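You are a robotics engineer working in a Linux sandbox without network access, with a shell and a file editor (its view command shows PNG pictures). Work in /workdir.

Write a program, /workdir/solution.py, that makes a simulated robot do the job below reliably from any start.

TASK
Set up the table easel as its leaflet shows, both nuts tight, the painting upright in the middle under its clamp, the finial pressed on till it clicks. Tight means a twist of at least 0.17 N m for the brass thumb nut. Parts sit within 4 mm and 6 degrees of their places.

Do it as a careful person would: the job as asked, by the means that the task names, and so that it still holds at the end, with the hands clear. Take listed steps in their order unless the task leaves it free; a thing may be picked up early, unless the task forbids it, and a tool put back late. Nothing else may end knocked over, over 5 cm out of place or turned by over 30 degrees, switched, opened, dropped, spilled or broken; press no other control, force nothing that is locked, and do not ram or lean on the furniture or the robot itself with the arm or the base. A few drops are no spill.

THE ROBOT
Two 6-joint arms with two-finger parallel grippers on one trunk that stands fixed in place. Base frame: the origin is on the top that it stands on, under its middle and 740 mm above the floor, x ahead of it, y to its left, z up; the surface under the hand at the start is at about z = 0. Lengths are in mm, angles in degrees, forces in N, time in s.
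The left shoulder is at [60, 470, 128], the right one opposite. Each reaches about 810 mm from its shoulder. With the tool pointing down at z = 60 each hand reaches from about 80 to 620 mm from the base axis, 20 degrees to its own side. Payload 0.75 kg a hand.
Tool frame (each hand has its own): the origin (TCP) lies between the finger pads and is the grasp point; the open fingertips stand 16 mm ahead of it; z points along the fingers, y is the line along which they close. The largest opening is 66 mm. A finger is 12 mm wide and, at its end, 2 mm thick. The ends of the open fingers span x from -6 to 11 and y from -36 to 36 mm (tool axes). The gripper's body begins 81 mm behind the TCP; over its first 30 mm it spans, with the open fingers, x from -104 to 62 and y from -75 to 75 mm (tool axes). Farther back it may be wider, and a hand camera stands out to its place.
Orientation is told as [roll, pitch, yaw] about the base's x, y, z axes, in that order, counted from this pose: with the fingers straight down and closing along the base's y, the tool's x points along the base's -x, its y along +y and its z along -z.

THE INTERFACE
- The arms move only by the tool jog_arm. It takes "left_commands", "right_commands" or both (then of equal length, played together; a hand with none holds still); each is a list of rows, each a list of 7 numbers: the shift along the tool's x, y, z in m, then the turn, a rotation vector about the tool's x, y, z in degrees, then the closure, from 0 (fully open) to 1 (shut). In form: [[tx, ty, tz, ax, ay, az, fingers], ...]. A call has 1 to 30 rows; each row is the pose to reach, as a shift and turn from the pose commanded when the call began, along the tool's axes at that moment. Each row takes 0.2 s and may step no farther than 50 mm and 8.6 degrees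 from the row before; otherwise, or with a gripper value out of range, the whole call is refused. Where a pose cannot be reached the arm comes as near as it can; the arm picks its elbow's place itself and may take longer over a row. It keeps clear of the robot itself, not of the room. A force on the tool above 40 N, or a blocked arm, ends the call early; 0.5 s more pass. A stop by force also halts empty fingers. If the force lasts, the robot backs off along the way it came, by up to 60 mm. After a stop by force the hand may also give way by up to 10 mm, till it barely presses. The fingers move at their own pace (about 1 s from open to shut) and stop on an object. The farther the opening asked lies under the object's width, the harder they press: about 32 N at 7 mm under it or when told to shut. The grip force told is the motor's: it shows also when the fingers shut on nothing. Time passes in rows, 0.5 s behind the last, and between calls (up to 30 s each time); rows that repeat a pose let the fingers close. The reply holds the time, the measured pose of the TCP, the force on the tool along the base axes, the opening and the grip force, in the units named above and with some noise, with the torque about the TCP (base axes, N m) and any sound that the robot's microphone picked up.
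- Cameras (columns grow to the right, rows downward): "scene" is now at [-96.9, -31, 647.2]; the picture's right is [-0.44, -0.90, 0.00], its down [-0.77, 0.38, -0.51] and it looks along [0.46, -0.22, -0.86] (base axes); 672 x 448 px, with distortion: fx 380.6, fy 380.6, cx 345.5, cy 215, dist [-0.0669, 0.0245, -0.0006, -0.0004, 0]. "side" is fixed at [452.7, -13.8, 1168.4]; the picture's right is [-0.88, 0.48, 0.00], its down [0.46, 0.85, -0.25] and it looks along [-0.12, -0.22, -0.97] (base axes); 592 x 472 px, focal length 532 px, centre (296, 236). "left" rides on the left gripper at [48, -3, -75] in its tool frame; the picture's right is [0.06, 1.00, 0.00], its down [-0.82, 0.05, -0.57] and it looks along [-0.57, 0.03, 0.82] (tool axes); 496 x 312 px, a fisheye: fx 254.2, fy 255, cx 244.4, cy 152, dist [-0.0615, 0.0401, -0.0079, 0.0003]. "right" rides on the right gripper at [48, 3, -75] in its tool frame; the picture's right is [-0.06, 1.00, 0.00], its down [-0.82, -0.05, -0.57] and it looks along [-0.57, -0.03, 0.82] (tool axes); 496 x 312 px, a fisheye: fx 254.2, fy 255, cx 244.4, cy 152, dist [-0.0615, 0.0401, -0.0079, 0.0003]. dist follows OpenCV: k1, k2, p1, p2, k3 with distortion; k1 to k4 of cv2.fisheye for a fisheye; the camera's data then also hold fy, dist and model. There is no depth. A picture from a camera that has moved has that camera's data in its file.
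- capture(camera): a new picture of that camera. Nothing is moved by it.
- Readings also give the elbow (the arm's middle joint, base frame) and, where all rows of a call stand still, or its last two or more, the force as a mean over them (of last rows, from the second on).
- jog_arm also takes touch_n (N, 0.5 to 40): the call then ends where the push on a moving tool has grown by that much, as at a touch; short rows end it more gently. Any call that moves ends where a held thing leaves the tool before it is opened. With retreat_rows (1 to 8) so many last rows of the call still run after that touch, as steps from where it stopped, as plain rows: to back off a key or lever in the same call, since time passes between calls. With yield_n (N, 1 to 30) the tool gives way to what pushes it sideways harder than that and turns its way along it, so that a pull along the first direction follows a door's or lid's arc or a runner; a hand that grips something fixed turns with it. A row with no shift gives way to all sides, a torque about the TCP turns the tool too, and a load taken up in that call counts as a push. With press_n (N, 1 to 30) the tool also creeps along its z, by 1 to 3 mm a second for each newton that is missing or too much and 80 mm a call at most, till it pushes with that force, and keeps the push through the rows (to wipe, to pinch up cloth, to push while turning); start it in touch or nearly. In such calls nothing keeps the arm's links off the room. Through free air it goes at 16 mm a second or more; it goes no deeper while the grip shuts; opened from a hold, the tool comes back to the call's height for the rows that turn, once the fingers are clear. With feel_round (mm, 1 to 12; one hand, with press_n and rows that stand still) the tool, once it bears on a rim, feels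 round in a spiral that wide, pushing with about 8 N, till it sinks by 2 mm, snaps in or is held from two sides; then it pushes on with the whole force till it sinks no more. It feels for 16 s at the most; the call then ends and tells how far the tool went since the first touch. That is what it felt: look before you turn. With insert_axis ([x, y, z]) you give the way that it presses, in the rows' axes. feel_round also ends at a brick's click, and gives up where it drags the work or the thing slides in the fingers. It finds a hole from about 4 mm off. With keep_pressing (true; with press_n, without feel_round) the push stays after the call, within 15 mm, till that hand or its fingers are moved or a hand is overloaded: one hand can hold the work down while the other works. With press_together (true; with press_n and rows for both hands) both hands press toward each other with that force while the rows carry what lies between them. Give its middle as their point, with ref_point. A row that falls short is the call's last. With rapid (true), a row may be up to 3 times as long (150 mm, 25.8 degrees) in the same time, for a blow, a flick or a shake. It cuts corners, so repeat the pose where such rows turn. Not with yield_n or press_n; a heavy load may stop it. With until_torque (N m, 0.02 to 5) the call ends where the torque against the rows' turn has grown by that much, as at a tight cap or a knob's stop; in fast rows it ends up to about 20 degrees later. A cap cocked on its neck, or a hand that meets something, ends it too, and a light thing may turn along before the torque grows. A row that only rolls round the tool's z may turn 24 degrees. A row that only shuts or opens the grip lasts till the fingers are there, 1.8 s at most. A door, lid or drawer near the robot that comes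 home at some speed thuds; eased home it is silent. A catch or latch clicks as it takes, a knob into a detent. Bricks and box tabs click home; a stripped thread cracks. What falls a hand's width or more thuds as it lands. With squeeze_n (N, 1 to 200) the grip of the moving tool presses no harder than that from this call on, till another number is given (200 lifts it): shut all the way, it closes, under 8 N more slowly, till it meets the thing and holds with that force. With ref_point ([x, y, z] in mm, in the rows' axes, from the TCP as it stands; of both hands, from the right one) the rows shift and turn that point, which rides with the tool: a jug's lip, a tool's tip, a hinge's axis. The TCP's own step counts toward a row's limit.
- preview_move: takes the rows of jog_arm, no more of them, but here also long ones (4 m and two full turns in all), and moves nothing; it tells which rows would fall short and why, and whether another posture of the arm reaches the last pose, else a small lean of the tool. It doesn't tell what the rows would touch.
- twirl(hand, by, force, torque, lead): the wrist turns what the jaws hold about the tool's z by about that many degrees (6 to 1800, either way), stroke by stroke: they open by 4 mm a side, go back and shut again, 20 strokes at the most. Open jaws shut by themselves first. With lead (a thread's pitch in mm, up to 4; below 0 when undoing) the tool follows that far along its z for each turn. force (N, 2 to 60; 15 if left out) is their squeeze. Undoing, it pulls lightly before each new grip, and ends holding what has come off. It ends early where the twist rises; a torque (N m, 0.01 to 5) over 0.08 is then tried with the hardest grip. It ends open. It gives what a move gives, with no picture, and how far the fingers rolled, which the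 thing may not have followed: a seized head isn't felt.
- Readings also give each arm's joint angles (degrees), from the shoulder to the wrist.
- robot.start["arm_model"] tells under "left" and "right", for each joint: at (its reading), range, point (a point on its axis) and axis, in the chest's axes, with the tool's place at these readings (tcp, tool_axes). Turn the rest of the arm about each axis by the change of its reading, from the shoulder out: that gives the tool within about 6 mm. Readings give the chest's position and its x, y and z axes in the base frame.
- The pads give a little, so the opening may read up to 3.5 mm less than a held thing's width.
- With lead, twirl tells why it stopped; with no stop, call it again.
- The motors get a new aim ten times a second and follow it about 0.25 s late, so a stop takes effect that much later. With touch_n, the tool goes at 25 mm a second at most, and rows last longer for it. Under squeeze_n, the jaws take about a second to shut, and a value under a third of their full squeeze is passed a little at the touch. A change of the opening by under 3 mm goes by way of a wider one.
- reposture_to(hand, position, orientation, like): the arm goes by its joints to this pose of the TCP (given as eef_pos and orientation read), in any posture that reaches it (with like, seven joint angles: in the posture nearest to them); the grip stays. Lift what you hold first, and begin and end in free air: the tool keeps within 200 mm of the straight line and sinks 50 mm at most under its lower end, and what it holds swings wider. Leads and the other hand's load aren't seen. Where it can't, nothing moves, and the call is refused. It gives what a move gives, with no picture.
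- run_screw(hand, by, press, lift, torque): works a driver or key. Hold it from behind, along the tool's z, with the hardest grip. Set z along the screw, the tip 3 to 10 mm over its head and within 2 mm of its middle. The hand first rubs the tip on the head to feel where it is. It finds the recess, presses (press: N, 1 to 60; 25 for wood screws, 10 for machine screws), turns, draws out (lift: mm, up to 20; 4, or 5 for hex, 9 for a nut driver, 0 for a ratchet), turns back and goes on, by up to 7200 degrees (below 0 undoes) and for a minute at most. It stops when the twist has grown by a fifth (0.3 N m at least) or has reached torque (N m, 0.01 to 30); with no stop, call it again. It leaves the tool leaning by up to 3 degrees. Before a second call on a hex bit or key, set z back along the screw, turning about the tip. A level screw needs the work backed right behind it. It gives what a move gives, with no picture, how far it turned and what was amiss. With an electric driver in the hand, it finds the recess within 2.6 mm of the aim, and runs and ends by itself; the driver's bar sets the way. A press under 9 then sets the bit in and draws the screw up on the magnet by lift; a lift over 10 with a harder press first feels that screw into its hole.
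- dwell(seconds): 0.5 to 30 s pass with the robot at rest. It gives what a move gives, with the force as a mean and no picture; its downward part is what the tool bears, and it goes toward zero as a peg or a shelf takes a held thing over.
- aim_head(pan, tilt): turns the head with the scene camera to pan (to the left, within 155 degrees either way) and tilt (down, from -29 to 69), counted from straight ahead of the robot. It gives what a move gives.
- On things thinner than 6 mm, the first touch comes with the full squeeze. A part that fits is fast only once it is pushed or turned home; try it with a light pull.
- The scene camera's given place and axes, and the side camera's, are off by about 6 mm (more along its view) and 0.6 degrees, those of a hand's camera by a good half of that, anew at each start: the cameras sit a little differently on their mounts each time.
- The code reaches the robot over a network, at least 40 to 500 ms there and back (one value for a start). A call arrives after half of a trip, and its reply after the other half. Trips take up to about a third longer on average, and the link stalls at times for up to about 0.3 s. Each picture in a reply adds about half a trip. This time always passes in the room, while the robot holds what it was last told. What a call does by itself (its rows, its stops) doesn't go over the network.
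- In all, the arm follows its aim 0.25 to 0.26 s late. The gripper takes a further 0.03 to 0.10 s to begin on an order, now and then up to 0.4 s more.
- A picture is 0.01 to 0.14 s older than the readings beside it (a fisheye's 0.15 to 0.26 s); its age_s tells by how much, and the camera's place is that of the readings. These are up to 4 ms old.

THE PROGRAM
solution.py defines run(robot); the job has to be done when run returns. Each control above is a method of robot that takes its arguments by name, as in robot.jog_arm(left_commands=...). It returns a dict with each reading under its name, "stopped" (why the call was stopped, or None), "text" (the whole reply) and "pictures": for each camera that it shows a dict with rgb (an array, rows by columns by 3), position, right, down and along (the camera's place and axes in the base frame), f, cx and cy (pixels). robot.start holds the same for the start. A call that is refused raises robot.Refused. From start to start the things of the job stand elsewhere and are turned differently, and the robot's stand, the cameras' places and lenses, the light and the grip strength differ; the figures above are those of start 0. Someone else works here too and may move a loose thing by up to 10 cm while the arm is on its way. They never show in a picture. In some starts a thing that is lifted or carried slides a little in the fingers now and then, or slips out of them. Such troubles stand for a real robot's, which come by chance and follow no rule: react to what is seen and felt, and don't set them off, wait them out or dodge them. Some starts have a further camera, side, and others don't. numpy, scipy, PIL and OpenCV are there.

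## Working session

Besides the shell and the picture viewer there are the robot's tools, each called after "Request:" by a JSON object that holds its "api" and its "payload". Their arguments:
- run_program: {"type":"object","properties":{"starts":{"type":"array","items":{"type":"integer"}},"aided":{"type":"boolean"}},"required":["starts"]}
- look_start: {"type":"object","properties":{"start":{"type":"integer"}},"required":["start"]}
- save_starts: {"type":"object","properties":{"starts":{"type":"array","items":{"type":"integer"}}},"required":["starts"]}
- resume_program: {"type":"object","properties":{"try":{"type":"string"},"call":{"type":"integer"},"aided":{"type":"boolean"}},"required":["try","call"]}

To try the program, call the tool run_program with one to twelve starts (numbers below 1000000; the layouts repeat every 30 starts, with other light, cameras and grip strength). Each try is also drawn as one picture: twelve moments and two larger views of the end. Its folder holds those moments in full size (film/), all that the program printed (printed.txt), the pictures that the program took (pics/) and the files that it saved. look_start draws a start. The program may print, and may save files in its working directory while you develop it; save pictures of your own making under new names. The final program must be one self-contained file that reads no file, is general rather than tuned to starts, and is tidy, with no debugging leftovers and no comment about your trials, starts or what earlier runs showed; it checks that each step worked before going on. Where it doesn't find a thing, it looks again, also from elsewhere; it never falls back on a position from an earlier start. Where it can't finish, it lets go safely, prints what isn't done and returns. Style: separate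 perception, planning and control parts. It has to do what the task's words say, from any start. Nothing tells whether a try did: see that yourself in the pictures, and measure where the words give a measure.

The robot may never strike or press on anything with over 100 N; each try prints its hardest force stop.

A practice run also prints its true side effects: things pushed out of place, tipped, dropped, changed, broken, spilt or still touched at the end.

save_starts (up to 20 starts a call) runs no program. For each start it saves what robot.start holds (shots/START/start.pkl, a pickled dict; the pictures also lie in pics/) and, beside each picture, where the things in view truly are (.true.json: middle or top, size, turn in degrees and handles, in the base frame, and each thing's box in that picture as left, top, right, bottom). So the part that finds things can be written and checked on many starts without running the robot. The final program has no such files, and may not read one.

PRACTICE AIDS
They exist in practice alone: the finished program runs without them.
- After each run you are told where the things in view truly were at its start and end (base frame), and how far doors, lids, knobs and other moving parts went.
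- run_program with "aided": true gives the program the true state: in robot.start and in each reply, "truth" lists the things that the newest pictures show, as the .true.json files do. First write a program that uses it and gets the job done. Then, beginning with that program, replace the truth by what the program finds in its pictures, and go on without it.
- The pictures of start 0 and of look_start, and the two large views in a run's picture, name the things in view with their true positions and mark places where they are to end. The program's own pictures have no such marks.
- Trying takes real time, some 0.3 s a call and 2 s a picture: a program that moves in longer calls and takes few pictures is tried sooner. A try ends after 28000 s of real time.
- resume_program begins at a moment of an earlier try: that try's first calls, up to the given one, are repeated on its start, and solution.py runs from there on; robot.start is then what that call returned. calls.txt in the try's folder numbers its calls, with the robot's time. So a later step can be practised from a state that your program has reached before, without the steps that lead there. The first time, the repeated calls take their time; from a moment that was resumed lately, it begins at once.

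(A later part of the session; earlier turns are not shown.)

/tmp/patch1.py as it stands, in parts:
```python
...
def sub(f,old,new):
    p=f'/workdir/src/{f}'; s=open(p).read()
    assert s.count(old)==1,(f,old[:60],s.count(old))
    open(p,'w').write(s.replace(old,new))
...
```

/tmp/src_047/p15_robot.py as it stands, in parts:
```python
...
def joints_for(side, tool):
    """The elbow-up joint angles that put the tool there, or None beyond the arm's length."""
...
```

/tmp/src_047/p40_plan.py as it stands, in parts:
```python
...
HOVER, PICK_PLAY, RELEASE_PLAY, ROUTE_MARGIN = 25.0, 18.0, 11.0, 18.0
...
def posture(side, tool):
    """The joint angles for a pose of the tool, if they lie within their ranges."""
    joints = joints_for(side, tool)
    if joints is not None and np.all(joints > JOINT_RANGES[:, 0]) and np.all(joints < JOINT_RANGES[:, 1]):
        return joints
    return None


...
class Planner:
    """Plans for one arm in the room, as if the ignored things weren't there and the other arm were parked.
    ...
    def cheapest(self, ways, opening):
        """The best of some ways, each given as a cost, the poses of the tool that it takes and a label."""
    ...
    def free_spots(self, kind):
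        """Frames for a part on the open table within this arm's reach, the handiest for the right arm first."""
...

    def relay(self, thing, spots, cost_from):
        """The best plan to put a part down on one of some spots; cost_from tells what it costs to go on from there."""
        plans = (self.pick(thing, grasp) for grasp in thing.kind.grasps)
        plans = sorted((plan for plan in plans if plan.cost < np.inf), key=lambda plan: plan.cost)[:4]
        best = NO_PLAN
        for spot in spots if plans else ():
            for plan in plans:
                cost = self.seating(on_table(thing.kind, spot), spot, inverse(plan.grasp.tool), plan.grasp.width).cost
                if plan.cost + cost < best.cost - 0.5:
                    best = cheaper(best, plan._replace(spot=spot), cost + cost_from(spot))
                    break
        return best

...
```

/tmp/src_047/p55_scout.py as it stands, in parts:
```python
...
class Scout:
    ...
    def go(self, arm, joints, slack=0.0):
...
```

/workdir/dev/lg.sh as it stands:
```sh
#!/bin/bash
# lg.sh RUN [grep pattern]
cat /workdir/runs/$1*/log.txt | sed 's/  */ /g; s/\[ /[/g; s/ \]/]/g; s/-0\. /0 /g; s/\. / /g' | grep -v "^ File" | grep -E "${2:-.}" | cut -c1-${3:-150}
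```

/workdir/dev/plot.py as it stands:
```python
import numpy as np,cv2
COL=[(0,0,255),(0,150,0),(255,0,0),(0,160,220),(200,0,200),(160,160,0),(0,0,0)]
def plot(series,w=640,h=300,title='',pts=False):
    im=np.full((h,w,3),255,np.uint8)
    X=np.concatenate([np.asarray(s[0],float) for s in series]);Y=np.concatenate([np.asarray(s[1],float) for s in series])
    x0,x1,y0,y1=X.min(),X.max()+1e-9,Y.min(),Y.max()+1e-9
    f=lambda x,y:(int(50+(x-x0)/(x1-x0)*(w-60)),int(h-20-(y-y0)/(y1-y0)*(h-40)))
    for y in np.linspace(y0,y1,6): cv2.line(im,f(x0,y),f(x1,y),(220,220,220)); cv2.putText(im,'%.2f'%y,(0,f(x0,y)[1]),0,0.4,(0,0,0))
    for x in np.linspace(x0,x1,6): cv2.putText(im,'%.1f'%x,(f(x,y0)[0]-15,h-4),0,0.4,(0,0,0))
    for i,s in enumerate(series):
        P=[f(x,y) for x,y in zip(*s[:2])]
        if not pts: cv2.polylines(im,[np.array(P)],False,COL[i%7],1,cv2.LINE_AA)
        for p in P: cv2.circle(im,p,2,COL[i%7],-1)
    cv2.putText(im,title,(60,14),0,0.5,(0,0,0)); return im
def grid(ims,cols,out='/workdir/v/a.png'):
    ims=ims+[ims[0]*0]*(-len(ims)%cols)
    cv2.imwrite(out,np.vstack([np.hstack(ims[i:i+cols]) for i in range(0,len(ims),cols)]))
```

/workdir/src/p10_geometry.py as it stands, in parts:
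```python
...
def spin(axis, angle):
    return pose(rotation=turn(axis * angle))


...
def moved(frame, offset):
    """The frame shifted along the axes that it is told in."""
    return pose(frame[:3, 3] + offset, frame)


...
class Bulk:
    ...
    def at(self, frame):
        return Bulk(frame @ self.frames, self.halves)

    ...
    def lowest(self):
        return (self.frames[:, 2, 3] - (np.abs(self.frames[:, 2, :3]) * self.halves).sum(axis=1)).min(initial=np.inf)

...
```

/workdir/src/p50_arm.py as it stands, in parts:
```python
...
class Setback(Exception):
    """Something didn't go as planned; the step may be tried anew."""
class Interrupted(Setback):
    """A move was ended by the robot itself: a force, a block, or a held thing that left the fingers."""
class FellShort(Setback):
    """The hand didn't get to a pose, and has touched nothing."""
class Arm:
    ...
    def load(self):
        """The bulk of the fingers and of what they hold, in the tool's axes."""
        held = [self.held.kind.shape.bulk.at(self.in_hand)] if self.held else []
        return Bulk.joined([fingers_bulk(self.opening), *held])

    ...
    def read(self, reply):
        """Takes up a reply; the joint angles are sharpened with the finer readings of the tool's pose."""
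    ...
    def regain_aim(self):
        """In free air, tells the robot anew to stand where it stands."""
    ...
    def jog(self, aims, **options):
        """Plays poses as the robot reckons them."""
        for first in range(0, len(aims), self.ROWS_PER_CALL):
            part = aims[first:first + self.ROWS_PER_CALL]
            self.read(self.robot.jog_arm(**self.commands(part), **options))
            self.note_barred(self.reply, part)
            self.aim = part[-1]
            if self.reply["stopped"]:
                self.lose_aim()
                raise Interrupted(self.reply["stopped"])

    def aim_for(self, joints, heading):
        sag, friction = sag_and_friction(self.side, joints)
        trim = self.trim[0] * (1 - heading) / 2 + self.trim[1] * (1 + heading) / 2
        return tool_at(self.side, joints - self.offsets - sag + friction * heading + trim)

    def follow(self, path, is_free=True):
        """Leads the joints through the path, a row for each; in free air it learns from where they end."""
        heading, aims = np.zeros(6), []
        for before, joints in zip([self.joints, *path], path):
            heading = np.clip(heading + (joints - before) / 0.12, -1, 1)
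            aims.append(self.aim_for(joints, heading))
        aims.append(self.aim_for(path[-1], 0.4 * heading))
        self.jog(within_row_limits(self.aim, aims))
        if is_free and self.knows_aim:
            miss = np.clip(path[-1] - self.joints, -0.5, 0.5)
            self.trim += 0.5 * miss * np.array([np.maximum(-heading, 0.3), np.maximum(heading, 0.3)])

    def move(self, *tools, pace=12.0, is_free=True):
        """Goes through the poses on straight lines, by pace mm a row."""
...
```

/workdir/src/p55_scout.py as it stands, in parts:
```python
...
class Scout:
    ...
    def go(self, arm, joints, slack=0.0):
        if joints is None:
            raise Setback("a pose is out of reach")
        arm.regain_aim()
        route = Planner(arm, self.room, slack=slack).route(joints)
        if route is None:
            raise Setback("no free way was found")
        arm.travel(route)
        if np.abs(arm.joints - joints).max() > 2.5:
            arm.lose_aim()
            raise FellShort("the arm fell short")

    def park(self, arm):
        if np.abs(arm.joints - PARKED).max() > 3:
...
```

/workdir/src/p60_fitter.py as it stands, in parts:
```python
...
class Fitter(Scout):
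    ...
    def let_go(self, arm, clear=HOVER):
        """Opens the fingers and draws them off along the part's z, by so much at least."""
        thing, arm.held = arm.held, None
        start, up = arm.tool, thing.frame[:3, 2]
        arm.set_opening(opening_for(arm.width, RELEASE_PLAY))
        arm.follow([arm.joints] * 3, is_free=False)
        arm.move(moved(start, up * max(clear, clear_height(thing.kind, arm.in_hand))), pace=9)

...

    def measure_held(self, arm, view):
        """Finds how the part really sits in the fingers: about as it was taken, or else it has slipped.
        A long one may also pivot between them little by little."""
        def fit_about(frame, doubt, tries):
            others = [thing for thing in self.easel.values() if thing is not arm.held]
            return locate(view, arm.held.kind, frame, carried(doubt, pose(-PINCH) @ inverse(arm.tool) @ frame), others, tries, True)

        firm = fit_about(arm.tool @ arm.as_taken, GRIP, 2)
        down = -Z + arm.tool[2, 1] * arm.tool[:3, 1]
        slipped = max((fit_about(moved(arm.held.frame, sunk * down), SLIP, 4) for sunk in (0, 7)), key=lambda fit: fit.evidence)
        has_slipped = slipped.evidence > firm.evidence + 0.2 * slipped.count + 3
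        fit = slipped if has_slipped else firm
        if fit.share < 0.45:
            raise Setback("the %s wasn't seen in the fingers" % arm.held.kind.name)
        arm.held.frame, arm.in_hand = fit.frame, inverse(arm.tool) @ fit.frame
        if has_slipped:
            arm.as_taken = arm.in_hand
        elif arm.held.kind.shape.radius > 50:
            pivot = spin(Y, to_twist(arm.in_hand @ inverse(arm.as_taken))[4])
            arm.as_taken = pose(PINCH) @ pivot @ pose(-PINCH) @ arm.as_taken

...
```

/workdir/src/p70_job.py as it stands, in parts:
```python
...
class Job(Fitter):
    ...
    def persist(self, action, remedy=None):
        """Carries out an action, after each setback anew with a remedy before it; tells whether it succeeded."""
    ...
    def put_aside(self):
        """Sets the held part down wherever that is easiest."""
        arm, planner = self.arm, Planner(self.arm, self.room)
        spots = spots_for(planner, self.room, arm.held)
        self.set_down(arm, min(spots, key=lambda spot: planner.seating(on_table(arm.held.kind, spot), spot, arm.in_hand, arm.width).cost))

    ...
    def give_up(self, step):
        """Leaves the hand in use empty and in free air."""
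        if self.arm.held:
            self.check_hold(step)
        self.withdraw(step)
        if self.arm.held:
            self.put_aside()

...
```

```bash
cd /workdir; dev/lg.sh 047_start125 "" 170 | awk -F'[][ ]' '$2>=449 && $2<=466' | head -50; sed -n '455,466p' runs/047_start125/calls.txt | cut -c1-250; cat > /tmp/a.py <<'EOF'
import sys; sys.path.insert(0,'/workdir/dev')
from lib import *
import pickle
J=pickle.load(open('/workdir/runs/047_start125/jogs.pkl','rb'))
for j in J:
    if 448<=j['n']<=466:
        qa=joints_for('right',j['aim'])
        print(j['n'],'aim',qa.round(1),'read',j['reading'].round(1),j['F'][:3].round())
EOF
python3 /tmp/a.py
```

```text
[449 980s] reply jog_arm stopped in row 6 (right hand): the torque grew by the amount asked; the commanded pose is now the measured one
[450 980s] twist 0.15 -60.11
[451 981s] twist 0.25 -57.53
[452 982s] twist 0.36 -55.02
[453 983s] twist 0.40 -51.74
[454 984s] twist -0.09 -51.91
[458 992s] SETBACK the arm fell short
[460 995s] SETBACK the arm fell short
[462 998s] SETBACK the arm fell short
[465 1001s] fit base 0.87/174 [0.9 -0.4 0.2 0 0 -0.2]
[465 1001s] fit nut 0.77/63 [-0.3 -0.9 1 0.1 -0.6 0.]
[465 1001s] SEATED -0.34 -0.93 1.02
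[465 1001s] == checkpoint 8
[465 1001s] STEP 8 mast
[465 1001s] work mast [440 -409 7.] right cost 3.73 tilt 14 w 12 open 30.0 
455 985.4 s jog_arm
456 987.3 s jog_arm
457 988.9 s reposture_to
458 992.1 s jog_arm
459 993.7 s reposture_to
460 995.1 s jog_arm
461 996.8 s reposture_to
462 998.3 s jog_arm
463 999.9 s reposture_to
464 1001.4 s jog_arm
465 1001.5 s capture
466 1005.5 s jog_arm
448 aim [  37.4   -3.   103.5    4.3   88.5 -156.7] read [  36.2   -2.1  100.6    3.9   91.1 -157.8] [3. 2. 3.]
450 aim [ 36.4  -2.1 100.6   3.6  91.1 -56.4] read [ 36.4  -2.1 100.6   3.6  91.1 -59. ] [-2. -2.  1.]
451 aim [ 36.4  -2.1 100.6   3.6  91.1 -53.4] read [ 36.4  -2.1 100.6   3.7  91.1 -56.4] [ 0. -0.  0.]
452 aim [ 36.4  -2.1 100.6   3.6  91.1 -50.4] read [ 36.4  -2.1 100.6   3.7  91.1 -53.9] [-1. -2.  0.]
453 aim [ 36.4  -2.1 100.6   3.6  91.1 -47.4] read [ 36.4  -2.1 100.6   3.6  91.1 -50.6] [-0. -1.  2.]
454 aim [ 36.4  -2.1 100.6   3.6  91.1 -49.4] read [ 36.3  -2.1 100.6   3.7  91.1 -50.8] [-0.  0.  0.]
455 aim [ 37.4  -3.1 103.2   4.1  88.8 -49.9] read [ 37.   -2.1 102.9   4.2  88.9 -51.7] [4. 3. 1.]
456 aim [ 36.9  -2.2  97.9   4.   93.7 -49.7] read [ 37.   -2.1  98.4   4.   93.6 -51.5] [-2. -2. -2.]
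458 aim [  17.3  -30.4  122.5   25.7   70.  -110.3] read [  17.7  -29.5  122.5   25.1   70.1 -109.8] [2. 1. 2.]
460 aim [  17.1  -30.   121.9   25.5   70.5 -110.5] read [  17.1  -29.6  122.7   25.2   70.2 -110.7] [-1.  1. -3.]
462 aim [  16.9  -30.   121.7   25.5   70.7 -110.7] read [  16.9  -29.5  122.3   25.2   70.6 -110.9] [-2.  0. -2.]
464 aim [  16.7  -29.8  121.5   25.5   70.9 -110.7] read [  16.7  -29.6  122.2   25.2   70.9 -110.9] [-1. -1. -3.]
466 aim [ 19.1   7.5  73.3 -15.1 102.6 -75.9] read [ 19.2   8.4  73.7 -15.  102.6 -76. ] [-2. -1. -1.]
```

```bash
cd /workdir; dev/lg.sh 047_start125 "" 170 | awk -F'[][ ]' '$2>=327 && $2<=352' | grep -v "fit \(collar\|nut\|ledge\)" | head -50; cat > /tmp/a.py <<'EOF'
import sys,glob; sys.path.insert(0,'/workdir/dev')
from lib import *
import pickle
for d in sorted(glob.glob('/workdir/runs/047_*')):
    J=pickle.load(open(d+'/jogs.pkl','rb'))
    T=np.array([j['trim'] for j in J if j['side']=='right'])
    print(d[-3:],np.abs(T).max(axis=(0,1)).round(2))
EOF
python3 /tmp/a.py
```

```text
[327 704s] picked 6.6 q [21 -27 144 0 64 31.]
[331 712s] fit red brush 0.89/106 [0.3 -2.2 0.5 -2.4 0 -0.]
[331 712s] fit red brush 0.88/105 [0.3 -2.3 1.1 -2.5 -0.1 -0.]
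[331 712s] fit red brush 0.90/104 [0.4 -1.4 6.2 -3.1 0.1 -0.]
[338 721s] push 19.37 -> [0.4 2.1 22.7] F [-2 2 9.]
[339 723s] push 10.37 -> [1.7 7.1 19.4] F [-2 3 17.]
[341 725s] fit red brush 0.64/76 [0.9 -0.1 -0.1 0.2 -0.5 -0.]
[341 725s] fit red brush 0.87/104 [-1.1 -8.2 4.1 -8 1.2 -0.]
[341 725s] fit red brush 0.86/99 [-1 -7.8 10.9 -7.9 1.1 0.]
[341 725s] SLIPPED [-2.7 -0.3 -3.9 0.3 10.5 -0.]
[342 729s] push 19.42 -> [1.5 1.3 24.] F [0 0 -0.]
[343 731s] push 26.98 -> [0.3 4.3 29.8] F [0 0 -0.]
[344 731s] fit red brush 0.93/115 [-0.4 -3.7 0 -3.1 0.3 0.]
[344 731s] fit red brush 0.93/112 [-0.6 -4.4 -0.2 -3.9 0.5 0.]
[344 731s] fit red brush 0.93/113 [-0.4 -3.6 6.6 -3.7 0.4 0.]
[345 733s] push 20.76 -> [0.9 -0.3 23.5] F [1 1 2.]
[347 737s] push 1.32 -> [-1.1 -4.1 0.1] F [-2 -2 0.]
[348 738s] push -1.5 -> [-0.4 5.6 2.2] F [0 0 0.]
[352 747s] fit rack 0.97/116 [-2.9 6.8 0.1 0 0 0.4]
[352 747s] confirm rack True colour 0.56 [340 -405.] -92
[352 747s] fit red brush 0.86/90 [3.2 -3 1.4 -13.1 -4 4.1]
[352 747s] confirm red brush True colour 0.43 [387 -405.] 138
[352 747s] work nut [183 -474 -0.] right cost 16.09 tilt 20 w 23.5 open 41.5 relay [180 -30 0.]
121 [0.32 0.86 0.57 0.41 0.39 0.43]
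124 [0.38 0.7  0.61 0.42 0.47 0.49]
125 [1.83 2.17 3.44 0.74 3.87 2.22]
129 [0.26 0.64 0.76 0.37 0.43 0.36]
138 [0.33 0.73 0.8  0.55 0.68 0.37]
139 [0.28 0.81 0.66 0.39 0.34 0.34]
146 [0.35 0.55 0.55 0.38 0.35 0.41]
147 [0.42 0.63 0.74 0.54 0.39 0.47]
```

```bash
cd /workdir; cat > /tmp/p1.py <<'EOF'
exec(open('/tmp/patch1.py').read())
sub('p50_arm.py','''                raise Interrupted(self.reply["stopped"])
''','''                raise Interrupted(self.reply["stopped"])
            if "out of reach" in self.reply["text"]:
                self.aim, self.knows_aim = self.aim_for(self.joints, np.zeros(6)), False
''')
sub('p50_arm.py','''            self.trim += 0.5 * miss * np.array([np.maximum(-heading, 0.3), np.maximum(heading, 0.3)])
''','''            self.trim = np.clip(self.trim + 0.5 * miss * np.maximum([-heading, heading], 0.3), -1.2, 1.2)
''')
sub('p55_scout.py','''            raise FellShort("the arm fell short")
''','''            raise FellShort("the arm fell short")
        arm.regain_aim()
''')
sub('p70_job.py','''        if self.arm.held:
            self.put_aside()

''','''        if self.arm.held and not self.persist(self.put_aside, functools.partial(self.withdraw, step)):
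            self.lay_down(self.arm)

''')
sub('p60_fitter.py','''    def measure_held(self, arm, view):''','''    def lay_down(self, arm):
        """Brings the held part down on the open table however it sits in the fingers, and lets go of it."""
        tool = Planner(arm, self.room).touchdown()
        if tool is None:
            raise Setback("no room was found for the %s" % arm.held.kind.name)
        self.go(arm, posture(arm.side, moved(tool, HOVER * Z)))
        arm.move(tool, pace=4, is_free=False)
        self.let_go(arm)

    def measure_held(self, arm, view):''')
sub('p40_plan.py','''    def relay(self, thing, spots, cost_from):''','''    def touchdown(self):
        """A pose of the tool, fingers down, in which the held part just reaches the open table; or None."""
        spots = itertools.product(self.free_spots(self.arm.held.kind), range(0, 360, 45))
        tools = (spot @ spin(Z, yaw) @ POINTING_DOWN for spot, yaw in spots)
        tools = (moved(tool, (1 - self.arm.load.at(tool).lowest()) * Z) for tool in tools)
        return self.cheapest([(0.0, (tool, moved(tool, HOVER * Z)), tool) for tool in tools], self.arm.opening).label

    def relay(self, thing, spots, cost_from):''')
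EOF
python3 /tmp/p1.py; cat src/p10_geometry.py
```

```text
# ----------------------------------------------------------------------------
# Geometry: poses, solids and shapes (mm, degrees, 4 x 4 matrices)
# ----------------------------------------------------------------------------
X, Y, Z = np.eye(3)


def turn(vector):
    """Rotation matrix of a rotation vector."""
    return cv2.Rodrigues(np.radians(np.asarray(vector, float)))[0]


def turn_vector(matrix):
    sine = np.array([matrix[2, 1] - matrix[1, 2], matrix[0, 2] - matrix[2, 0], matrix[1, 0] - matrix[0, 1]]) / 2
    cosine = (matrix[0, 0] + matrix[1, 1] + matrix[2, 2] - 1) / 2
    if cosine < -0.99:
        return Rotation.from_matrix(matrix[:3, :3]).as_rotvec(degrees=True)
    return np.degrees(np.arctan2(np.linalg.norm(sine), cosine)) * unit(sine)


def pose(position=(0, 0, 0), rotation=None):
    result = np.eye(4)
    result[:3, 3] = position
    if rotation is not None:
        result[:3, :3] = rotation[:3, :3]
    return result


def shift(x=0.0, y=0.0, z=0.0):
    return pose((x, y, z))


def spin(axis, angle):
    return pose(rotation=turn(axis * angle))


def inverse(frame):
    return pose(-frame[:3, :3].T @ frame[:3, 3], frame[:3, :3].T)


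def apply(frame, points):
    return np.asarray(points, float) @ frame[:3, :3].T + frame[:3, 3]


def from_twist(twist):
    return pose(twist[:3], turn(twist[3:]))


def to_twist(frame):
    return np.r_[frame[:3, 3], turn_vector(frame)]


def difference(frame, other):
    """The shift and turn that take other to frame, along the axes that both are told in."""
    return np.r_[frame[:3, 3] - other[:3, 3], turn_vector(frame[:3, :3] @ other[:3, :3].T)]


def moved(frame, offset):
    """The frame shifted along the axes that it is told in."""
    return pose(frame[:3, 3] + offset, frame)


def blend(start, end, share):
    swing = turn_vector(start[:3, :3].T @ end[:3, :3])
    return pose(start[:3, 3] + share * (end[:3, 3] - start[:3, 3]), start[:3, :3] @ turn(share * swing))


def lying(x, y, yaw, z=0.0):
    return pose((x, y, z), turn(Z * yaw))


def yaw_of(frame):
    return np.degrees(np.arctan2(frame[1, 0], frame[0, 0]))


def angle_between(a, b):
    return np.degrees(np.arctan2(np.linalg.norm(np.cross(a, b)), np.dot(a, b)))


def wrapped(angle, period=360.0):
    return (angle + period / 2) % period - period / 2


def unit(vectors):
    return vectors / np.maximum(np.linalg.norm(vectors, axis=-1, keepdims=True), 1e-12)


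class Convex:
    """A convex solid: its planes, and points along its creases with the two faces that meet there."""

    SPACING = 2.0

    def __init__(self, normals, offsets, creases, frame, rings=()):
        frame = np.eye(4) if frame is None else frame
        rotation = frame[:3, :3]
        self.frame = frame
        self.normals = np.asarray(normals, float) @ rotation.T
        self.offsets = np.asarray(offsets, float) + self.normals @ frame[:3, 3]
        self.points = apply(frame, creases[0])
        self.tangents, self.face_a, self.face_b = (part @ rotation.T for part in creases[1:])
        self.rings = np.array(rings, float)
        self.bounds = np.array([creases[0].min(axis=0), creases[0].max(axis=0)])

    def distance(self, points):
        """Signed distance, exact before the faces and a lower bound elsewhere."""
        return (points @ self.normals.T - self.offsets).max(axis=-1)

    def span(self, origins, directions):
        """Where rays enter and leave the solid."""
        rate = directions @ self.normals.T
        rate[np.abs(rate) < 1e-9] = 1e-9
        reach = (self.offsets - origins @ self.normals.T) / rate
        return np.where(rate < 0, reach, -np.inf).max(axis=1), np.where(rate > 0, reach, np.inf).min(axis=1)

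    def outline(self, eye):
        """Points, tangents and normals where the sight from eye grazes a turned solid."""
        eye = apply(inverse(self.frame), eye)
        bearing, away = np.arctan2(eye[1], eye[0]), max(np.hypot(eye[0], eye[1]), 1e-6)
        radius, height, slope = self.rings.T
        cosine = (radius + slope * (eye[2] - height)) / away
        radius, height, slope, cosine = (part[np.abs(cosine) < 1] for part in (radius, height, slope, cosine))
        angle = np.r_[bearing + np.arccos(cosine), bearing - np.arccos(cosine)]
        radius, height, slope = np.tile([radius, height, slope], 2)
        points = np.c_[radius * np.cos(angle), radius * np.sin(angle), height]
        normals = unit(np.c_[np.cos(angle), np.sin(angle), -slope])
        tangents = unit(np.cross(normals, points - eye))
        rotation = self.frame[:3, :3]
        return apply(self.frame, points), tangents @ rotation.T, normals @ rotation.T


def spread(length, spacing):
    """Evenly spaced shares of a length that keep off its ends."""
    count = int(np.clip(round(length / spacing), 2, 48))
    return (np.arange(count) + 0.7) / (count + 0.4)


def polyhedron(corners, frame=None):
    """The convex solid round some corners."""
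    corners, creases = np.array(corners, float), []
    hull = ConvexHull(corners)
    for facet, neighbours in enumerate(hull.neighbors):
        for other in neighbours[neighbours > facet]:
            face_a, face_b = hull.equations[[facet, other], :3]
            if face_a @ face_b < 0.999:
                start, end = corners[np.intersect1d(hull.simplices[facet], hull.simplices[other])]
                creases += [(start + share * (end - start), unit(end - start), face_a, face_b)
                            for share in spread(np.linalg.norm(end - start), Convex.SPACING)]
    planes = np.unique(hull.equations.round(7), axis=0)
    return Convex(planes[:, :3], -planes[:, 3], np.array(creases).transpose(1, 0, 2), frame)


def block(xs, ys, zs, frame=None):
    return polyhedron(list(itertools.product(xs, ys, zs)), frame)


def bevelled(width, depth, height, bevel):
    """An upright bar with a bevel round its top."""
    return polyhedron([(i * (width / 2 - less), j * (depth / 2 - less), z) for i in (-1, 1) for j in (-1, 1)
                       for less, z in ((0, 0), (0, height - bevel), (bevel, height))])


def bar(width, depth, zs, x=0.0, y=0.0, frame=None):
    return block((x - width / 2, x + width / 2), (y - depth / 2, y + depth / 2), zs, frame)


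def turned(profile, frame=None, sides=16):
    """A convex solid of revolution about z, from its (radius, height) profile, bottom to top."""
    profile = np.array(profile, float)
    around = np.arange(sides) * 2 * np.pi / sides
    normals, offsets, rings, creases = [Z, -Z], [profile[-1, 1], -profile[0, 1]], [], []
    for (r0, z0), (r1, z1) in zip(profile, profile[1:]):
        slope = (r1 - r0) / (z1 - z0)
        side = unit(np.c_[np.cos(around), np.sin(around), np.full(sides, -slope)])
        normals.extend(side)
        offsets.extend([(0.99 * r0 - slope * z0) / np.hypot(1, slope)] * sides)
        for share in spread(np.hypot(r1 - r0, z1 - z0), Convex.SPACING):
            rings.append((r0 + share * (r1 - r0), z0 + share * (z1 - z0), slope))
    runs = unit(np.r_[[(1, 0)], np.diff(profile, axis=0), [(-1, 0)]])
    for (radius, height), *pair in zip(profile, runs, runs[1:]):
        count = int(np.clip(2 * np.pi * radius / Convex.SPACING, 16, 48))
        for angle in np.arange(count) * 2 * np.pi / count:
            out = np.array([np.cos(angle), np.sin(angle), 0])
            creases.append((radius * out + height * Z, np.cross(Z, out), *(up * out - wide * Z for wide, up in pair)))
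    return Convex(normals, offsets, np.array(creases).transpose(1, 0, 2), frame, rings)


def rod(diameter, zs, x=0.0, y=0.0, frame=None):
    place = shift(x, y) if frame is None else frame @ shift(x, y)
    return turned([(diameter / 2, zs[0]), (diameter / 2, zs[1])], place)


class Bulk:
    """The room that something takes up, as boxes: their frames and half sizes."""

    FAR = 60.0

    def __init__(self, frames=np.zeros((0, 4, 4)), halves=np.zeros((0, 3))):
        self.frames, self.halves = frames, halves

    @classmethod
    def of(cls, *limits):
        """Boxes from their (low, high) limits along x, y and z."""
        limits = np.array(limits, float)
        return cls(np.array([pose(middle) for middle in limits.mean(axis=2)]), np.ptp(limits, axis=2) / 2)

    @classmethod
    def joined(cls, bulks):
        bulks = [cls(), *bulks]
        return cls(np.concatenate([bulk.frames for bulk in bulks]), np.concatenate([bulk.halves for bulk in bulks]))

    def at(self, frame):
        return Bulk(frame @ self.frames, self.halves)

    def grown(self, margin):
        return Bulk(self.frames, self.halves + margin)

    def lowest(self):
        return (self.frames[:, 2, 3] - (np.abs(self.frames[:, 2, :3]) * self.halves).sum(axis=1)).min(initial=np.inf)

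    def gap(self, other):
        """A lower bound of the distance to the other boxes, from their separating axes; FAR at the most."""
        between = other.frames[None, :, :3, 3] - self.frames[:, None, :3, 3]
        radii = np.linalg.norm(self.halves, axis=1)[:, None] + np.linalg.norm(other.halves, axis=1)
        mine, theirs = np.nonzero(np.linalg.norm(between, axis=2) < radii + self.FAR)
        a, b = self.frames[mine, :3, :3], other.frames[theirs, :3, :3]
        rows_a, rows_b = np.swapaxes(a, 1, 2), np.swapaxes(b, 1, 2)
        crossed = unit(np.cross(rows_a[:, :, None], rows_b[:, None]).reshape(-1, 9, 3))
        axes = np.concatenate([rows_a, rows_b, crossed], axis=1)
        gaps = (np.abs(axes @ between[mine, theirs, :, None]) - np.abs(axes @ a) @ self.halves[mine, :, None]
                - np.abs(axes @ b) @ other.halves[theirs, :, None])
        gaps[np.linalg.norm(axes, axis=2) < 0.5] = -np.inf
        return gaps.max(axis=(1, 2), initial=-np.inf).min(initial=self.FAR)


class Shape:
    """A rigid part: convex solids with convex holes cut out of them, and bands (radius, height) round its z where
    its colour changes."""

    def __init__(self, solids, holes=(), bands=()):
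        self.solids, self.holes = list(solids), list(holes)
        around = np.array([turn(Z * angle) @ X for angle in range(0, 360, 15)])
        self.bands = [(radius * around + height * Z, np.cross(Z, around), around) for radius, height in bands]
        pieces = self.solids + self.holes
        points, tangents, face_a, face_b = (np.concatenate([getattr(piece, name) for piece in pieces])
                                            for name in ("points", "tangents", "face_a", "face_b"))
        corners = [unit(i * face_a + j * face_b) for i, j in itertools.product((1, -1), repeat=2)]
        filled = np.array([self.contains(points + 0.4 * corner) for corner in corners])
        is_crease = filled.sum(axis=0) % 2 == 1
        outward = unit(sum(np.where(inside[:, None], -corner, corner) for inside, corner in zip(filled, corners)))
        self.points, self.tangents, self.outward = (part[is_crease] for part in (points, tangents, outward))
        self.faces = np.array([face_a, face_b])[:, is_crease]
        hull = np.concatenate([solid.points for solid in self.solids])
        self.low, self.high = hull.min(axis=0), hull.max(axis=0)
        self.centre = (self.low + self.high) / 2
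        self.radius = np.linalg.norm(self.high - self.low) / 2
        self.bulk = Bulk(np.array([solid.frame @ pose(solid.bounds.mean(axis=0)) for solid in self.solids]),
                         np.array([np.ptp(solid.bounds, axis=0) / 2 for solid in self.solids]))

    def distance(self, points):
        return np.min([solid.distance(points) for solid in self.solids], axis=0)

    def contains(self, points):
        inside = self.distance(points) < 0
        for hole in self.holes:
            inside &= hole.distance(points) > 0
        return inside

    def edges(self, eye):
        """Sharp creases and outlines as they may show from eye: points, tangents, outward directions."""
        is_sharp = (self.faces[0] * self.faces[1]).sum(axis=1) < 0.5
        is_outline = (self.faces * (eye - self.points)).sum(axis=2).prod(axis=0) < 0
        parts = [tuple(part[is_sharp | is_outline] for part in (self.points, self.tangents, self.outward)), *self.bands]
        for solid in self.solids:
            if len(solid.rings):
                points, tangents, normals = solid.outline(eye)
                free = ~self.contains(points + 0.3 * normals)
                parts.append((points[free], tangents[free], normals[free]))
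        return tuple(np.concatenate(part) for part in zip(*parts))

    def hides(self, points, eye):
        """Whether the shape lies between the points and the eye."""
        directions = eye - points
        length = np.linalg.norm(directions, axis=1)
        directions = directions / length[:, None]
        hidden = np.zeros(len(points), bool)
        near = np.linalg.norm(np.cross(self.centre - points, directions), axis=1) < self.radius
        if not near.any():
            return hidden
        points, directions, length = points[near], directions[near], length[near]
        gaps = [hole.span(points, directions) for hole in self.holes]
        for solid in self.solids:
            enter, leave = solid.span(points, directions)
            enter, leave = np.maximum(enter, 0), np.minimum(leave, length)
            through = leave - enter
            for gap_in, gap_out in gaps:
                through = through - np.maximum(np.minimum(leave, gap_out) - np.maximum(enter, gap_in), 0)
            hidden[near] |= through > 0.05
        return hidden


class Wires:
    """Straight edges that are known to show, such as those of the fingers in the hand's own camera."""

    def __init__(self, segments):
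        points, tangents = [], []
        for start, end in np.array(segments, float):
            shares = spread(np.linalg.norm(end - start), 1.0)
            points.append(start + shares[:, None] * (end - start))
            tangents.append(np.tile(unit(end - start), (len(shares), 1)))
        self.points, self.tangents = np.concatenate(points), np.concatenate(tangents)

    def edges(self, eye):
        return self.points, self.tangents, 0 * self.points

    def hides(self, points, eye):
        return np.zeros(len(points), bool)
```

```bash
cd /workdir; cat src/p30_vision.py src/p35_calib.py
```

```text
# ----------------------------------------------------------------------------
# Perception: lenses, and the fit of a shape's edges to a picture
# ----------------------------------------------------------------------------
class View:
    """One picture with its lens. Points are given in the camera's own axes."""

    ZOOM = 2
    GAMMA = 2.2

    def __init__(self, picture, place=None, doubt=np.zeros((6, 6)), blockers=()):
        """The camera's place may be known better than it is told; doubt is its covariance."""
        self.doubt, self.blockers = doubt, list(blockers)
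        self.rgb = np.asarray(picture["rgb"], np.float32)
        self.size = np.array(self.rgb.shape[1::-1])
        self.focal = np.array([picture["f"], picture.get("fy", picture["f"])], float)
        self.centre = np.array([picture["cx"], picture["cy"]], float)
        self.fisheye = picture.get("model") == "fisheye"
        self.dist = np.array(picture.get("dist", np.zeros(5)), float)
        u, _, vt = np.linalg.svd(np.array([picture["right"], picture["down"], picture["along"]], float).T)
        self.pose = pose(picture["position"], u @ vt) if place is None else place
        red, green, blue = np.moveaxis(cv2.GaussianBlur((self.rgb / 255) ** self.GAMMA, (0, 0), 0.6), 2, 0)
        channels = np.dstack([(red + green + blue) / 3, red - blue, green - (red + blue) / 2])
        self.level = self.GAMMA * (cv2.GaussianBlur(channels[..., 0], (0, 0), 1.5) + 0.18 ** self.GAMMA)
        large = cv2.resize(channels, None, fx=self.ZOOM, fy=self.ZOOM, interpolation=cv2.INTER_CUBIC)
        self.slopes = [cv2.Sobel(large, cv2.CV_32F, i, 1 - i, scale=self.ZOOM / 8) for i in (1, 0)]

    def _fisheye_gain(self, angle):
        return np.polyval(np.r_[self.dist[3::-1], 1], angle ** 2)

    def _distort(self, x, y):
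        k1, k2, p1, p2, k3 = self.dist
        r2 = np.minimum(x * x + y * y, 4.0)
        gain = 1 + r2 * (k1 + r2 * (k2 + r2 * k3))
        return x * gain + 2 * p1 * x * y + p2 * (r2 + 2 * x * x), y * gain + p1 * (r2 + 2 * y * y) + 2 * p2 * x * y

    def project(self, points):
        x, y, z = np.moveaxis(points, -1, 0)
        if self.fisheye:
            off_axis = np.maximum(np.hypot(x, y), 1e-9)
            angle = np.minimum(np.arctan2(off_axis, z), 1.4)
            scale = angle * self._fisheye_gain(angle) / off_axis
            x, y = x * scale, y * scale
        else:
            x, y = self._distort(x / np.maximum(z, 1e-3), y / np.maximum(z, 1e-3))
        return np.stack([x, y], axis=-1) * self.focal + self.centre

    def rays(self, pixels):
        seen_x, seen_y = np.moveaxis((np.asarray(pixels, float) - self.centre) / self.focal, -1, 0)
        if self.fisheye:
            seen = angle = np.maximum(np.hypot(seen_x, seen_y), 1e-9)
            for _ in range(8):
                angle = seen / self._fisheye_gain(angle)
            return np.stack([seen_x * np.sin(angle) / seen, seen_y * np.sin(angle) / seen, np.cos(angle)], axis=-1)
        x, y = seen_x, seen_y
        for _ in range(10):
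            bent_x, bent_y = self._distort(x, y)
            x, y = x + seen_x - bent_x, y + seen_y - bent_y
        return unit(np.stack([x, y, np.ones_like(x)], axis=-1))

    def shows(self, pixels, margin=3):
        inside = np.all((pixels > margin) & (pixels < self.size - 1 - margin), axis=-1)
        if self.fisheye:
            inside &= np.linalg.norm((pixels - self.centre) / self.focal, axis=-1) < 0.97
        return inside

    def colours(self, pixels):
        return sample(self.rgb, pixels)

    def edge_strength(self, pixels, normals):
        """How sharply the colour changes across the normals, and only across them, at rows of pixels."""
        along_x, along_y = (sample(slope, (pixels + 0.5) * self.ZOOM - 0.5) for slope in self.slopes)
        nx, ny = normals[..., :1], normals[..., 1:]
        across = np.linalg.norm(along_x * nx + along_y * ny, axis=-1)
        along = np.linalg.norm(along_y * nx - along_x * ny, axis=-1)
        return np.maximum(across - 0.7 * along, 0)

    def edge_merits(self):
        """For each direction of the normal, a map of how much each pixel looks like an edge (0 to 1)."""
        along_x, along_y = (cv2.resize(slope, tuple(self.size), interpolation=cv2.INTER_AREA) for slope in self.slopes)
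        xx, xy, yy = ((a * b).sum(axis=2) for a, b in ((along_x, along_x), (along_x, along_y), (along_y, along_y)))
        maps = []
        for angle in np.arange(DIRECTIONS) * np.pi / DIRECTIONS:
            cos, sin = np.float32(np.cos(angle)), np.float32(np.sin(angle))
            across = np.maximum(xx * cos * cos + 2 * xy * cos * sin + yy * sin * sin, 0)
            contrast = np.maximum(np.sqrt(across) - 0.7 * np.sqrt(np.maximum(xx + yy - across, 0)), 0) / self.level
            maps.append(np.pad(contrast / (contrast + CLEAR_EDGE), MARGIN))
        return np.array(maps)

    def slid_merits(self, pixels, normals, extent):
        """The mean merit of edge pixels, for every slide of them all by up to extent (columns, rows)."""
        direction = np.round(np.arctan2(normals[:, 1], normals[:, 0]) * DIRECTIONS / np.pi).astype(int) % DIRECTIONS
        windows = np.lib.stride_tricks.sliding_window_view(self.edge_merits, tuple(2 * extent[::-1] + 1), axis=(1, 2))
        corner = np.clip(np.round(pixels).astype(int) + MARGIN - extent, 0, np.array(windows.shape[2:0:-1]) - 1)
        return windows[direction, corner[:, 1], corner[:, 0]].mean(axis=0)


DIRECTIONS, MARGIN = 12, 60
FAINT_EDGE, CLEAR_EDGE, SWELL = 0.018, 0.07, 0.25


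def sample(image, pixels):
    """The image's values at an array of (column, row) places."""
    flat = np.asarray(pixels, np.float32).reshape(-1, 2)
    width = 4096
    grid = np.resize(flat, (len(flat) // width + 1, width, 2))
    values = cv2.remap(image, grid, None, cv2.INTER_LINEAR, borderMode=cv2.BORDER_REPLICATE)
    return values.reshape((-1,) + image.shape[2:])[:len(flat)].reshape(np.shape(pixels)[:-1] + image.shape[2:])


def visible_edges(view, shape, frame, blockers=()):
    """Edge points, tangents and outward directions (in the shape's axes) that the view shows with the shape at frame."""
    eye = inverse(frame)[:3, 3]
    points, tangents, outward = shape.edges(eye)
    pixels = view.project(apply(frame, points))
    keep = np.flatnonzero(view.shows(pixels) & (np.linalg.norm(np.cross(tangents, unit(eye - points)), axis=1) > 0.06))
    lifted = (points + 0.15 * outward)[keep]
    hidden = shape.hides(lifted, eye)
    for other, other_frame in blockers:
        relative = inverse(other_frame) @ frame
        hidden |= other.hides(apply(relative, lifted), apply(relative, eye))
    keep = keep[~hidden]
    keep = keep[np.sort(np.unique(np.round(pixels[keep]) @ (1, 4096), return_index=True)[1])]
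    return points[keep], tangents[keep], outward[keep]


def edge_pixels(view, frames, points, tangents):
    """Where edge points lie in the picture, and the normals there; for one frame or a stack of them."""
    rotation, position = np.swapaxes(frames[..., :3, :3], -1, -2), frames[..., None, :3, 3]
    pixels = view.project(points @ rotation + position)
    along = unit(view.project((points + 0.2 * tangents) @ rotation + position) - pixels)
    return pixels, np.stack([-along[..., 1], along[..., 0]], axis=-1)


def find_edges(view, pixels, normals, reach):
    """For each pixel, the offset along its normal to the likeliest edge, and that edge's clearness (0 to 1)."""
    steps = np.arange(-reach - 0.5, reach + 0.75, 0.5)
    places = pixels[:, None] + steps[:, None] * normals[:, None]
    strength = view.edge_strength(places, normals[:, None])
    before, at, after = strength[:, :-2], strength[:, 1:-1], strength[:, 2:]
    contrast = at / sample(view.level, places[:, 1:-1])
    merit = ((at >= before) & (at > after)) * np.sqrt(contrast) * np.exp(-0.5 * (steps[1:-1] / (0.7 * reach)) ** 2)
    rows, best = np.arange(len(pixels)), merit.argmax(axis=1)
    before, at, after = before[rows, best], at[rows, best], after[rows, best]
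    offsets = steps[1:-1][best] + 0.25 * (after - before) / np.maximum(2 * at - before - after, 1e-6)
    clearness = np.clip((contrast[rows, best] - FAINT_EDGE) / (CLEAR_EDGE - FAINT_EDGE), 0, 1) * (merit[rows, best] > 0)
    return np.where(clearness > 0, offsets, 0), clearness


def pixel_rates(view, frame, points):
    """How points move in the picture with a twist of their shape: an array of points by 2 by 6."""
    pixels = view.project(apply(frame, points))
    return np.stack([view.project(apply(frame @ from_twist(0.01 * twist), points)) - pixels for twist in np.eye(6)], -1) / 0.01


def edge_rates(view, frame, points, normals, outward):
    """How edge points move along their normals with a twist of their shape and, seventh, as it swells."""
    rates = np.einsum("ni,nij->nj", normals, pixel_rates(view, frame, points))
    return np.c_[rates, (rates[:, :3] * outward).sum(axis=1)]


def with_swell(covariance):
    """The information of a prior on a shape's twist and on how much fatter it shows than it is."""
    information = np.pad(np.linalg.inv(covariance), (0, 1))
    information[6, 6] = SWELL ** -2
    return information


def spreads(*sigmas):
    return np.diag(np.square(np.array(sigmas, float)))


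def carried(covariance, frame):
    """A twist's covariance, told anew for a frame that rides along and lies at frame."""
    back = frame[:3, :3].T
    lever = np.cross(np.eye(3), frame[:3, 3]).T * np.pi / 180
    adjoint = np.block([[back, back @ lever], [np.zeros((3, 3)), back]])
    return adjoint @ covariance @ adjoint.T


ROUGH, NUDGED, STEADY = spreads(10, 10, 0.3, 0.2, 0.2, 7), spreads(6, 6, 0.1, 0.05, 0.05, 4), spreads(1, 1, 0.1, 0.05, 0.05, 0.4)
PLAY, STUCK = spreads(0.7, 0.7, 0.4, 1.2, 1.2, 1.5), spreads(1, 1, 9, 2, 2, 2)
UNCENTRED = spreads(4.5, 1, 5, 2, 0.7, 1)
GRIP, SLIP = spreads(0.9, 0.5, 0.7, 1.5, 2.5, 1.5), spreads(3, 0.6, 4, 1.5, 5, 1.5)
"""Covariances: of the base, seen from afar, maybe pushed, or left alone; of a part on the easel, seated or maybe not;
of the painting on its ledge; and of a part in the fingers, as taken or maybe slipped, told in the tool's axes at the pinch."""


class Fit(collections.namedtuple("Fit", "frame covariance share count")):
    """A frame with its covariance, and the share and count of the edge points that were matched there."""

    @property
    def evidence(self):
        """How many more points were matched than a wrong fit may match by chance."""
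        return self.count * (1 - 0.5 / max(self.share, 0.1))


def fit_shape(view, shape, guess, covariance, blockers=(), start=None, reaches=(5, 3.5, 2.5, 2, 1.5)):
    """Lays the shape's edges on the picture's. The guess and its covariance weigh in as prior knowledge."""
    prior = with_swell(covariance)
    frame = guess if start is None else start
    information, matched = prior, np.zeros(1)
    for reach in reaches:
        points, tangents, outward = visible_edges(view, shape, frame, blockers)
        if len(points) < 8:
            return Fit(guess, covariance, 0.0, 0)
        pixels, normals = edge_pixels(view, frame, points, tangents)
        offsets, clearness = find_edges(view, pixels, normals, reach)
        rates = edge_rates(view, frame, points, normals, outward)
        away = np.r_[to_twist(inverse(guess) @ frame), 0]
        change = np.zeros(7)
        for softness in np.array([0.7, 0.45, 0.3, 0.3]) * reach:
            weights = clearness / (1 + ((offsets - rates @ change) / softness) ** 2) ** 2
            information = prior + rates.T @ (rates * weights[:, None])
            change = np.linalg.solve(information, rates.T @ (weights * offsets) - prior @ away)
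        frame = frame @ from_twist(change[:6])
        matched = (clearness > 0.1) & (np.abs(offsets - rates @ change) < 0.8)
    return Fit(frame, np.linalg.inv(information)[:6, :6], matched.mean(), int(matched.sum()))


def search_shape(view, shape, guess, covariance, blockers=(), tries=3):
    """Like fit_shape, for a guess that may be far off: first slides the edges over the picture, in steps along
    the doubt that changes their pattern the most."""
    points, tangents, _ = visible_edges(view, shape, guess, blockers)
    if len(points) < 8:
        return Fit(guess, covariance, 0.0, 0)
    every = max(1, len(points) // 150)
    points, tangents = points[::every], tangents[::every]
    root = np.linalg.cholesky(covariance)
    rates = pixel_rates(view, guess, points) @ root
    slide_rates = rates.mean(axis=0)
    _, gains, doubts = np.linalg.svd((rates - slide_rates).reshape(-1, 6) / np.sqrt(len(points)), full_matrices=False)
    scatter = slide_rates @ doubts[1:].T @ doubts[1:] @ slide_rates.T + np.eye(2)
    extent = np.minimum(np.ceil(3 * np.sqrt(np.diag(scatter))), MARGIN).astype(int)
    slides = np.stack(np.meshgrid(*(np.arange(-side, side + 1) for side in extent)), axis=-1).reshape(-1, 2)
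    distances = np.einsum("ni,ij,nj->n", slides, np.linalg.inv(scatter), slides)
    twist_for_slide = root @ doubts[1:].T @ doubts[1:] @ slide_rates.T @ np.linalg.inv(scatter)
    count = min(int(2.7 * gains[0] / 1.3), 25)
    starts = []
    for amount in np.arange(-count, count + 1) * 2.7 / (count + 0.5):
        frame = guess @ from_twist(amount * root @ doubts[0])
        pixels, normals = edge_pixels(view, frame, points, tangents)
        scores = view.slid_merits(pixels, normals, extent).ravel() * np.exp(-0.012 * (distances + amount ** 2))
        for _ in range(tries):
            best = scores.argmax()
            starts.append((scores[best], frame, pixels.mean(axis=0) + slides[best], twist_for_slide @ slides[best]))
            scores = scores * (np.abs(slides - slides[best]).max(axis=1) > 3)
    fits = [fit_shape(view, shape, guess, covariance, blockers, reaches=(3, 2.5, 2, 1.5))]
    for _, frame, aim, twist in sorted(starts, key=lambda start: -start[0])[:tries]:
        frame = moved(frame, guess[:3, :3] @ twist[:3]) @ pose(rotation=turn(twist[3:]))
        centre = apply(frame, points.mean(axis=0))
        miss = aim - view.project(apply(frame, points)).mean(axis=0)
        frame = moved(frame, view.rays(view.project(centre) + miss) * np.linalg.norm(centre) - centre)
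        fits.append(fit_shape(view, shape, guess, covariance, blockers, frame))
    prior = np.linalg.inv(covariance)
    aways = [to_twist(inverse(guess) @ fit.frame) for fit in fits]
    return max(zip(fits, aways), key=lambda pair: pair[0].evidence - 0.3 * pair[1] @ prior @ pair[1])[0]


def locate(view, kind, frame, doubt, others=(), tries=3, rides_along=False):
    """Searches for a part about a frame in the room, with the other things in the way; the fit is told in the room."""
    to_camera = inverse(view.pose)
    guess = to_camera @ frame
    blockers = view.blockers + [(other.kind.shape, to_camera @ other.frame) for other in others]
    fit = search_shape(view, kind.shape, guess, doubt if rides_along else doubt + carried(view.doubt, guess), blockers, tries)
    return fit._replace(frame=view.pose @ fit.frame)


def doubt_left(view, kind, frame, doubt, blockers, point):
    """The variances along a part's axes that would stay for a point of it if the view showed the part at frame."""
    points, tangents, outward = visible_edges(view, kind.shape, frame, blockers)
    rates = edge_rates(view, frame, points, edge_pixels(view, frame, points, tangents)[1], outward)
    return np.diag(carried(np.linalg.inv(with_swell(doubt) + 0.5 * rates.T @ rates)[:6, :6], pose(point)))[:3]
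# ----------------------------------------------------------------------------
# Perception: what an arm's joint readings and its camera's mount are off by
# ----------------------------------------------------------------------------
MOUNT_DOUBT = spreads(4, 4, 7, 0.3, 0.3, 0.3)
POSE_NOISE = spreads(0.45, 0.45, 0.45, 0.1, 0.1, 0.1)


def whitener(covariance):
    return np.linalg.inv(np.linalg.cholesky(covariance))


class Calibration:
    """Fits the joints' offsets, the camera's mount and the base's place on the table to sightings of the base."""

    def __init__(self, side, base, base_sigmas):
        self.side, self.rough_base = side, base
        self.sigmas = np.array([0.6, 0.6, 0.6, 3, 3, 3, *np.sqrt(np.diag(MOUNT_DOUBT)), *base_sigmas])
        self.state, self.covariance = np.zeros(15), spreads(*self.sigmas)
        self.sightings, self.fingers = [], None

    def unpacked(self, state):
        return state[:6], NOMINAL_MOUNT[self.side] @ from_twist(state[6:12]), self.rough_base @ lying(*state[12:])

    def base_in_camera(self, state, reading):
        offsets, mount, base = self.unpacked(state)
        return inverse(tool_at(self.side, reading + offsets) @ mount) @ base

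    def expected(self, reading):
        """Where the camera should see the base at these joint readings, and the covariance of that."""
        frame = self.base_in_camera(self.state, reading)
        rates = np.array([to_twist(inverse(frame) @ self.base_in_camera(self.state + 0.01 * step, reading)) / 0.01
                          for step in np.eye(15)]).T
        return frame, rates @ self.covariance @ rates.T + carried(POSE_NOISE, frame)

    def residuals(self, state):
        parts = [state / self.sigmas]
        for reading, frame, weight in self.sightings:
            parts.append(weight @ to_twist(inverse(frame) @ self.base_in_camera(state, reading)))
        if self.fingers:
            miss = to_twist(inverse(self.unpacked(state)[1] @ self.fingers.frame))
            parts.append(whitener(self.fingers.covariance) @ miss)
        return np.concatenate(parts)

    def add(self, view, reading, others):
        """Takes up a picture made with open fingers; tells whether the base showed in it."""
        tool = inverse(NOMINAL_MOUNT[self.side])
        fingers = search_shape(view, OPEN_FINGERS, tool, carried(MOUNT_DOUBT, tool), tries=6)
        if fingers.share > (self.fingers.share if self.fingers else 0.6):
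            self.fingers = fingers
            self.solve()
        guess, doubt = self.expected(reading)
        _, mount, base = self.unpacked(self.state)
        blockers = finger_blockers(mount, FULL_OPENING)
        blockers += [(other.kind.shape, guess @ inverse(base) @ other.frame) for other in others]
        fit = search_shape(view, BASE.shape, guess, 2 * doubt + spreads(1, 1, 1, 0.3, 0.3, 0.3), blockers, tries=8)
        if fit.share < 0.62 or fit.count < 120:
            return False
        self.sightings.append((reading, fit.frame, whitener(fit.covariance + carried(POSE_NOISE, fit.frame))))
        self.solve()
        return True

    def solve(self):
        result = least_squares(self.residuals, self.state, loss="soft_l1", f_scale=2.5, xtol=1e-4)
        self.state, self.covariance = result.x, np.linalg.inv(result.jac.T @ result.jac)
```

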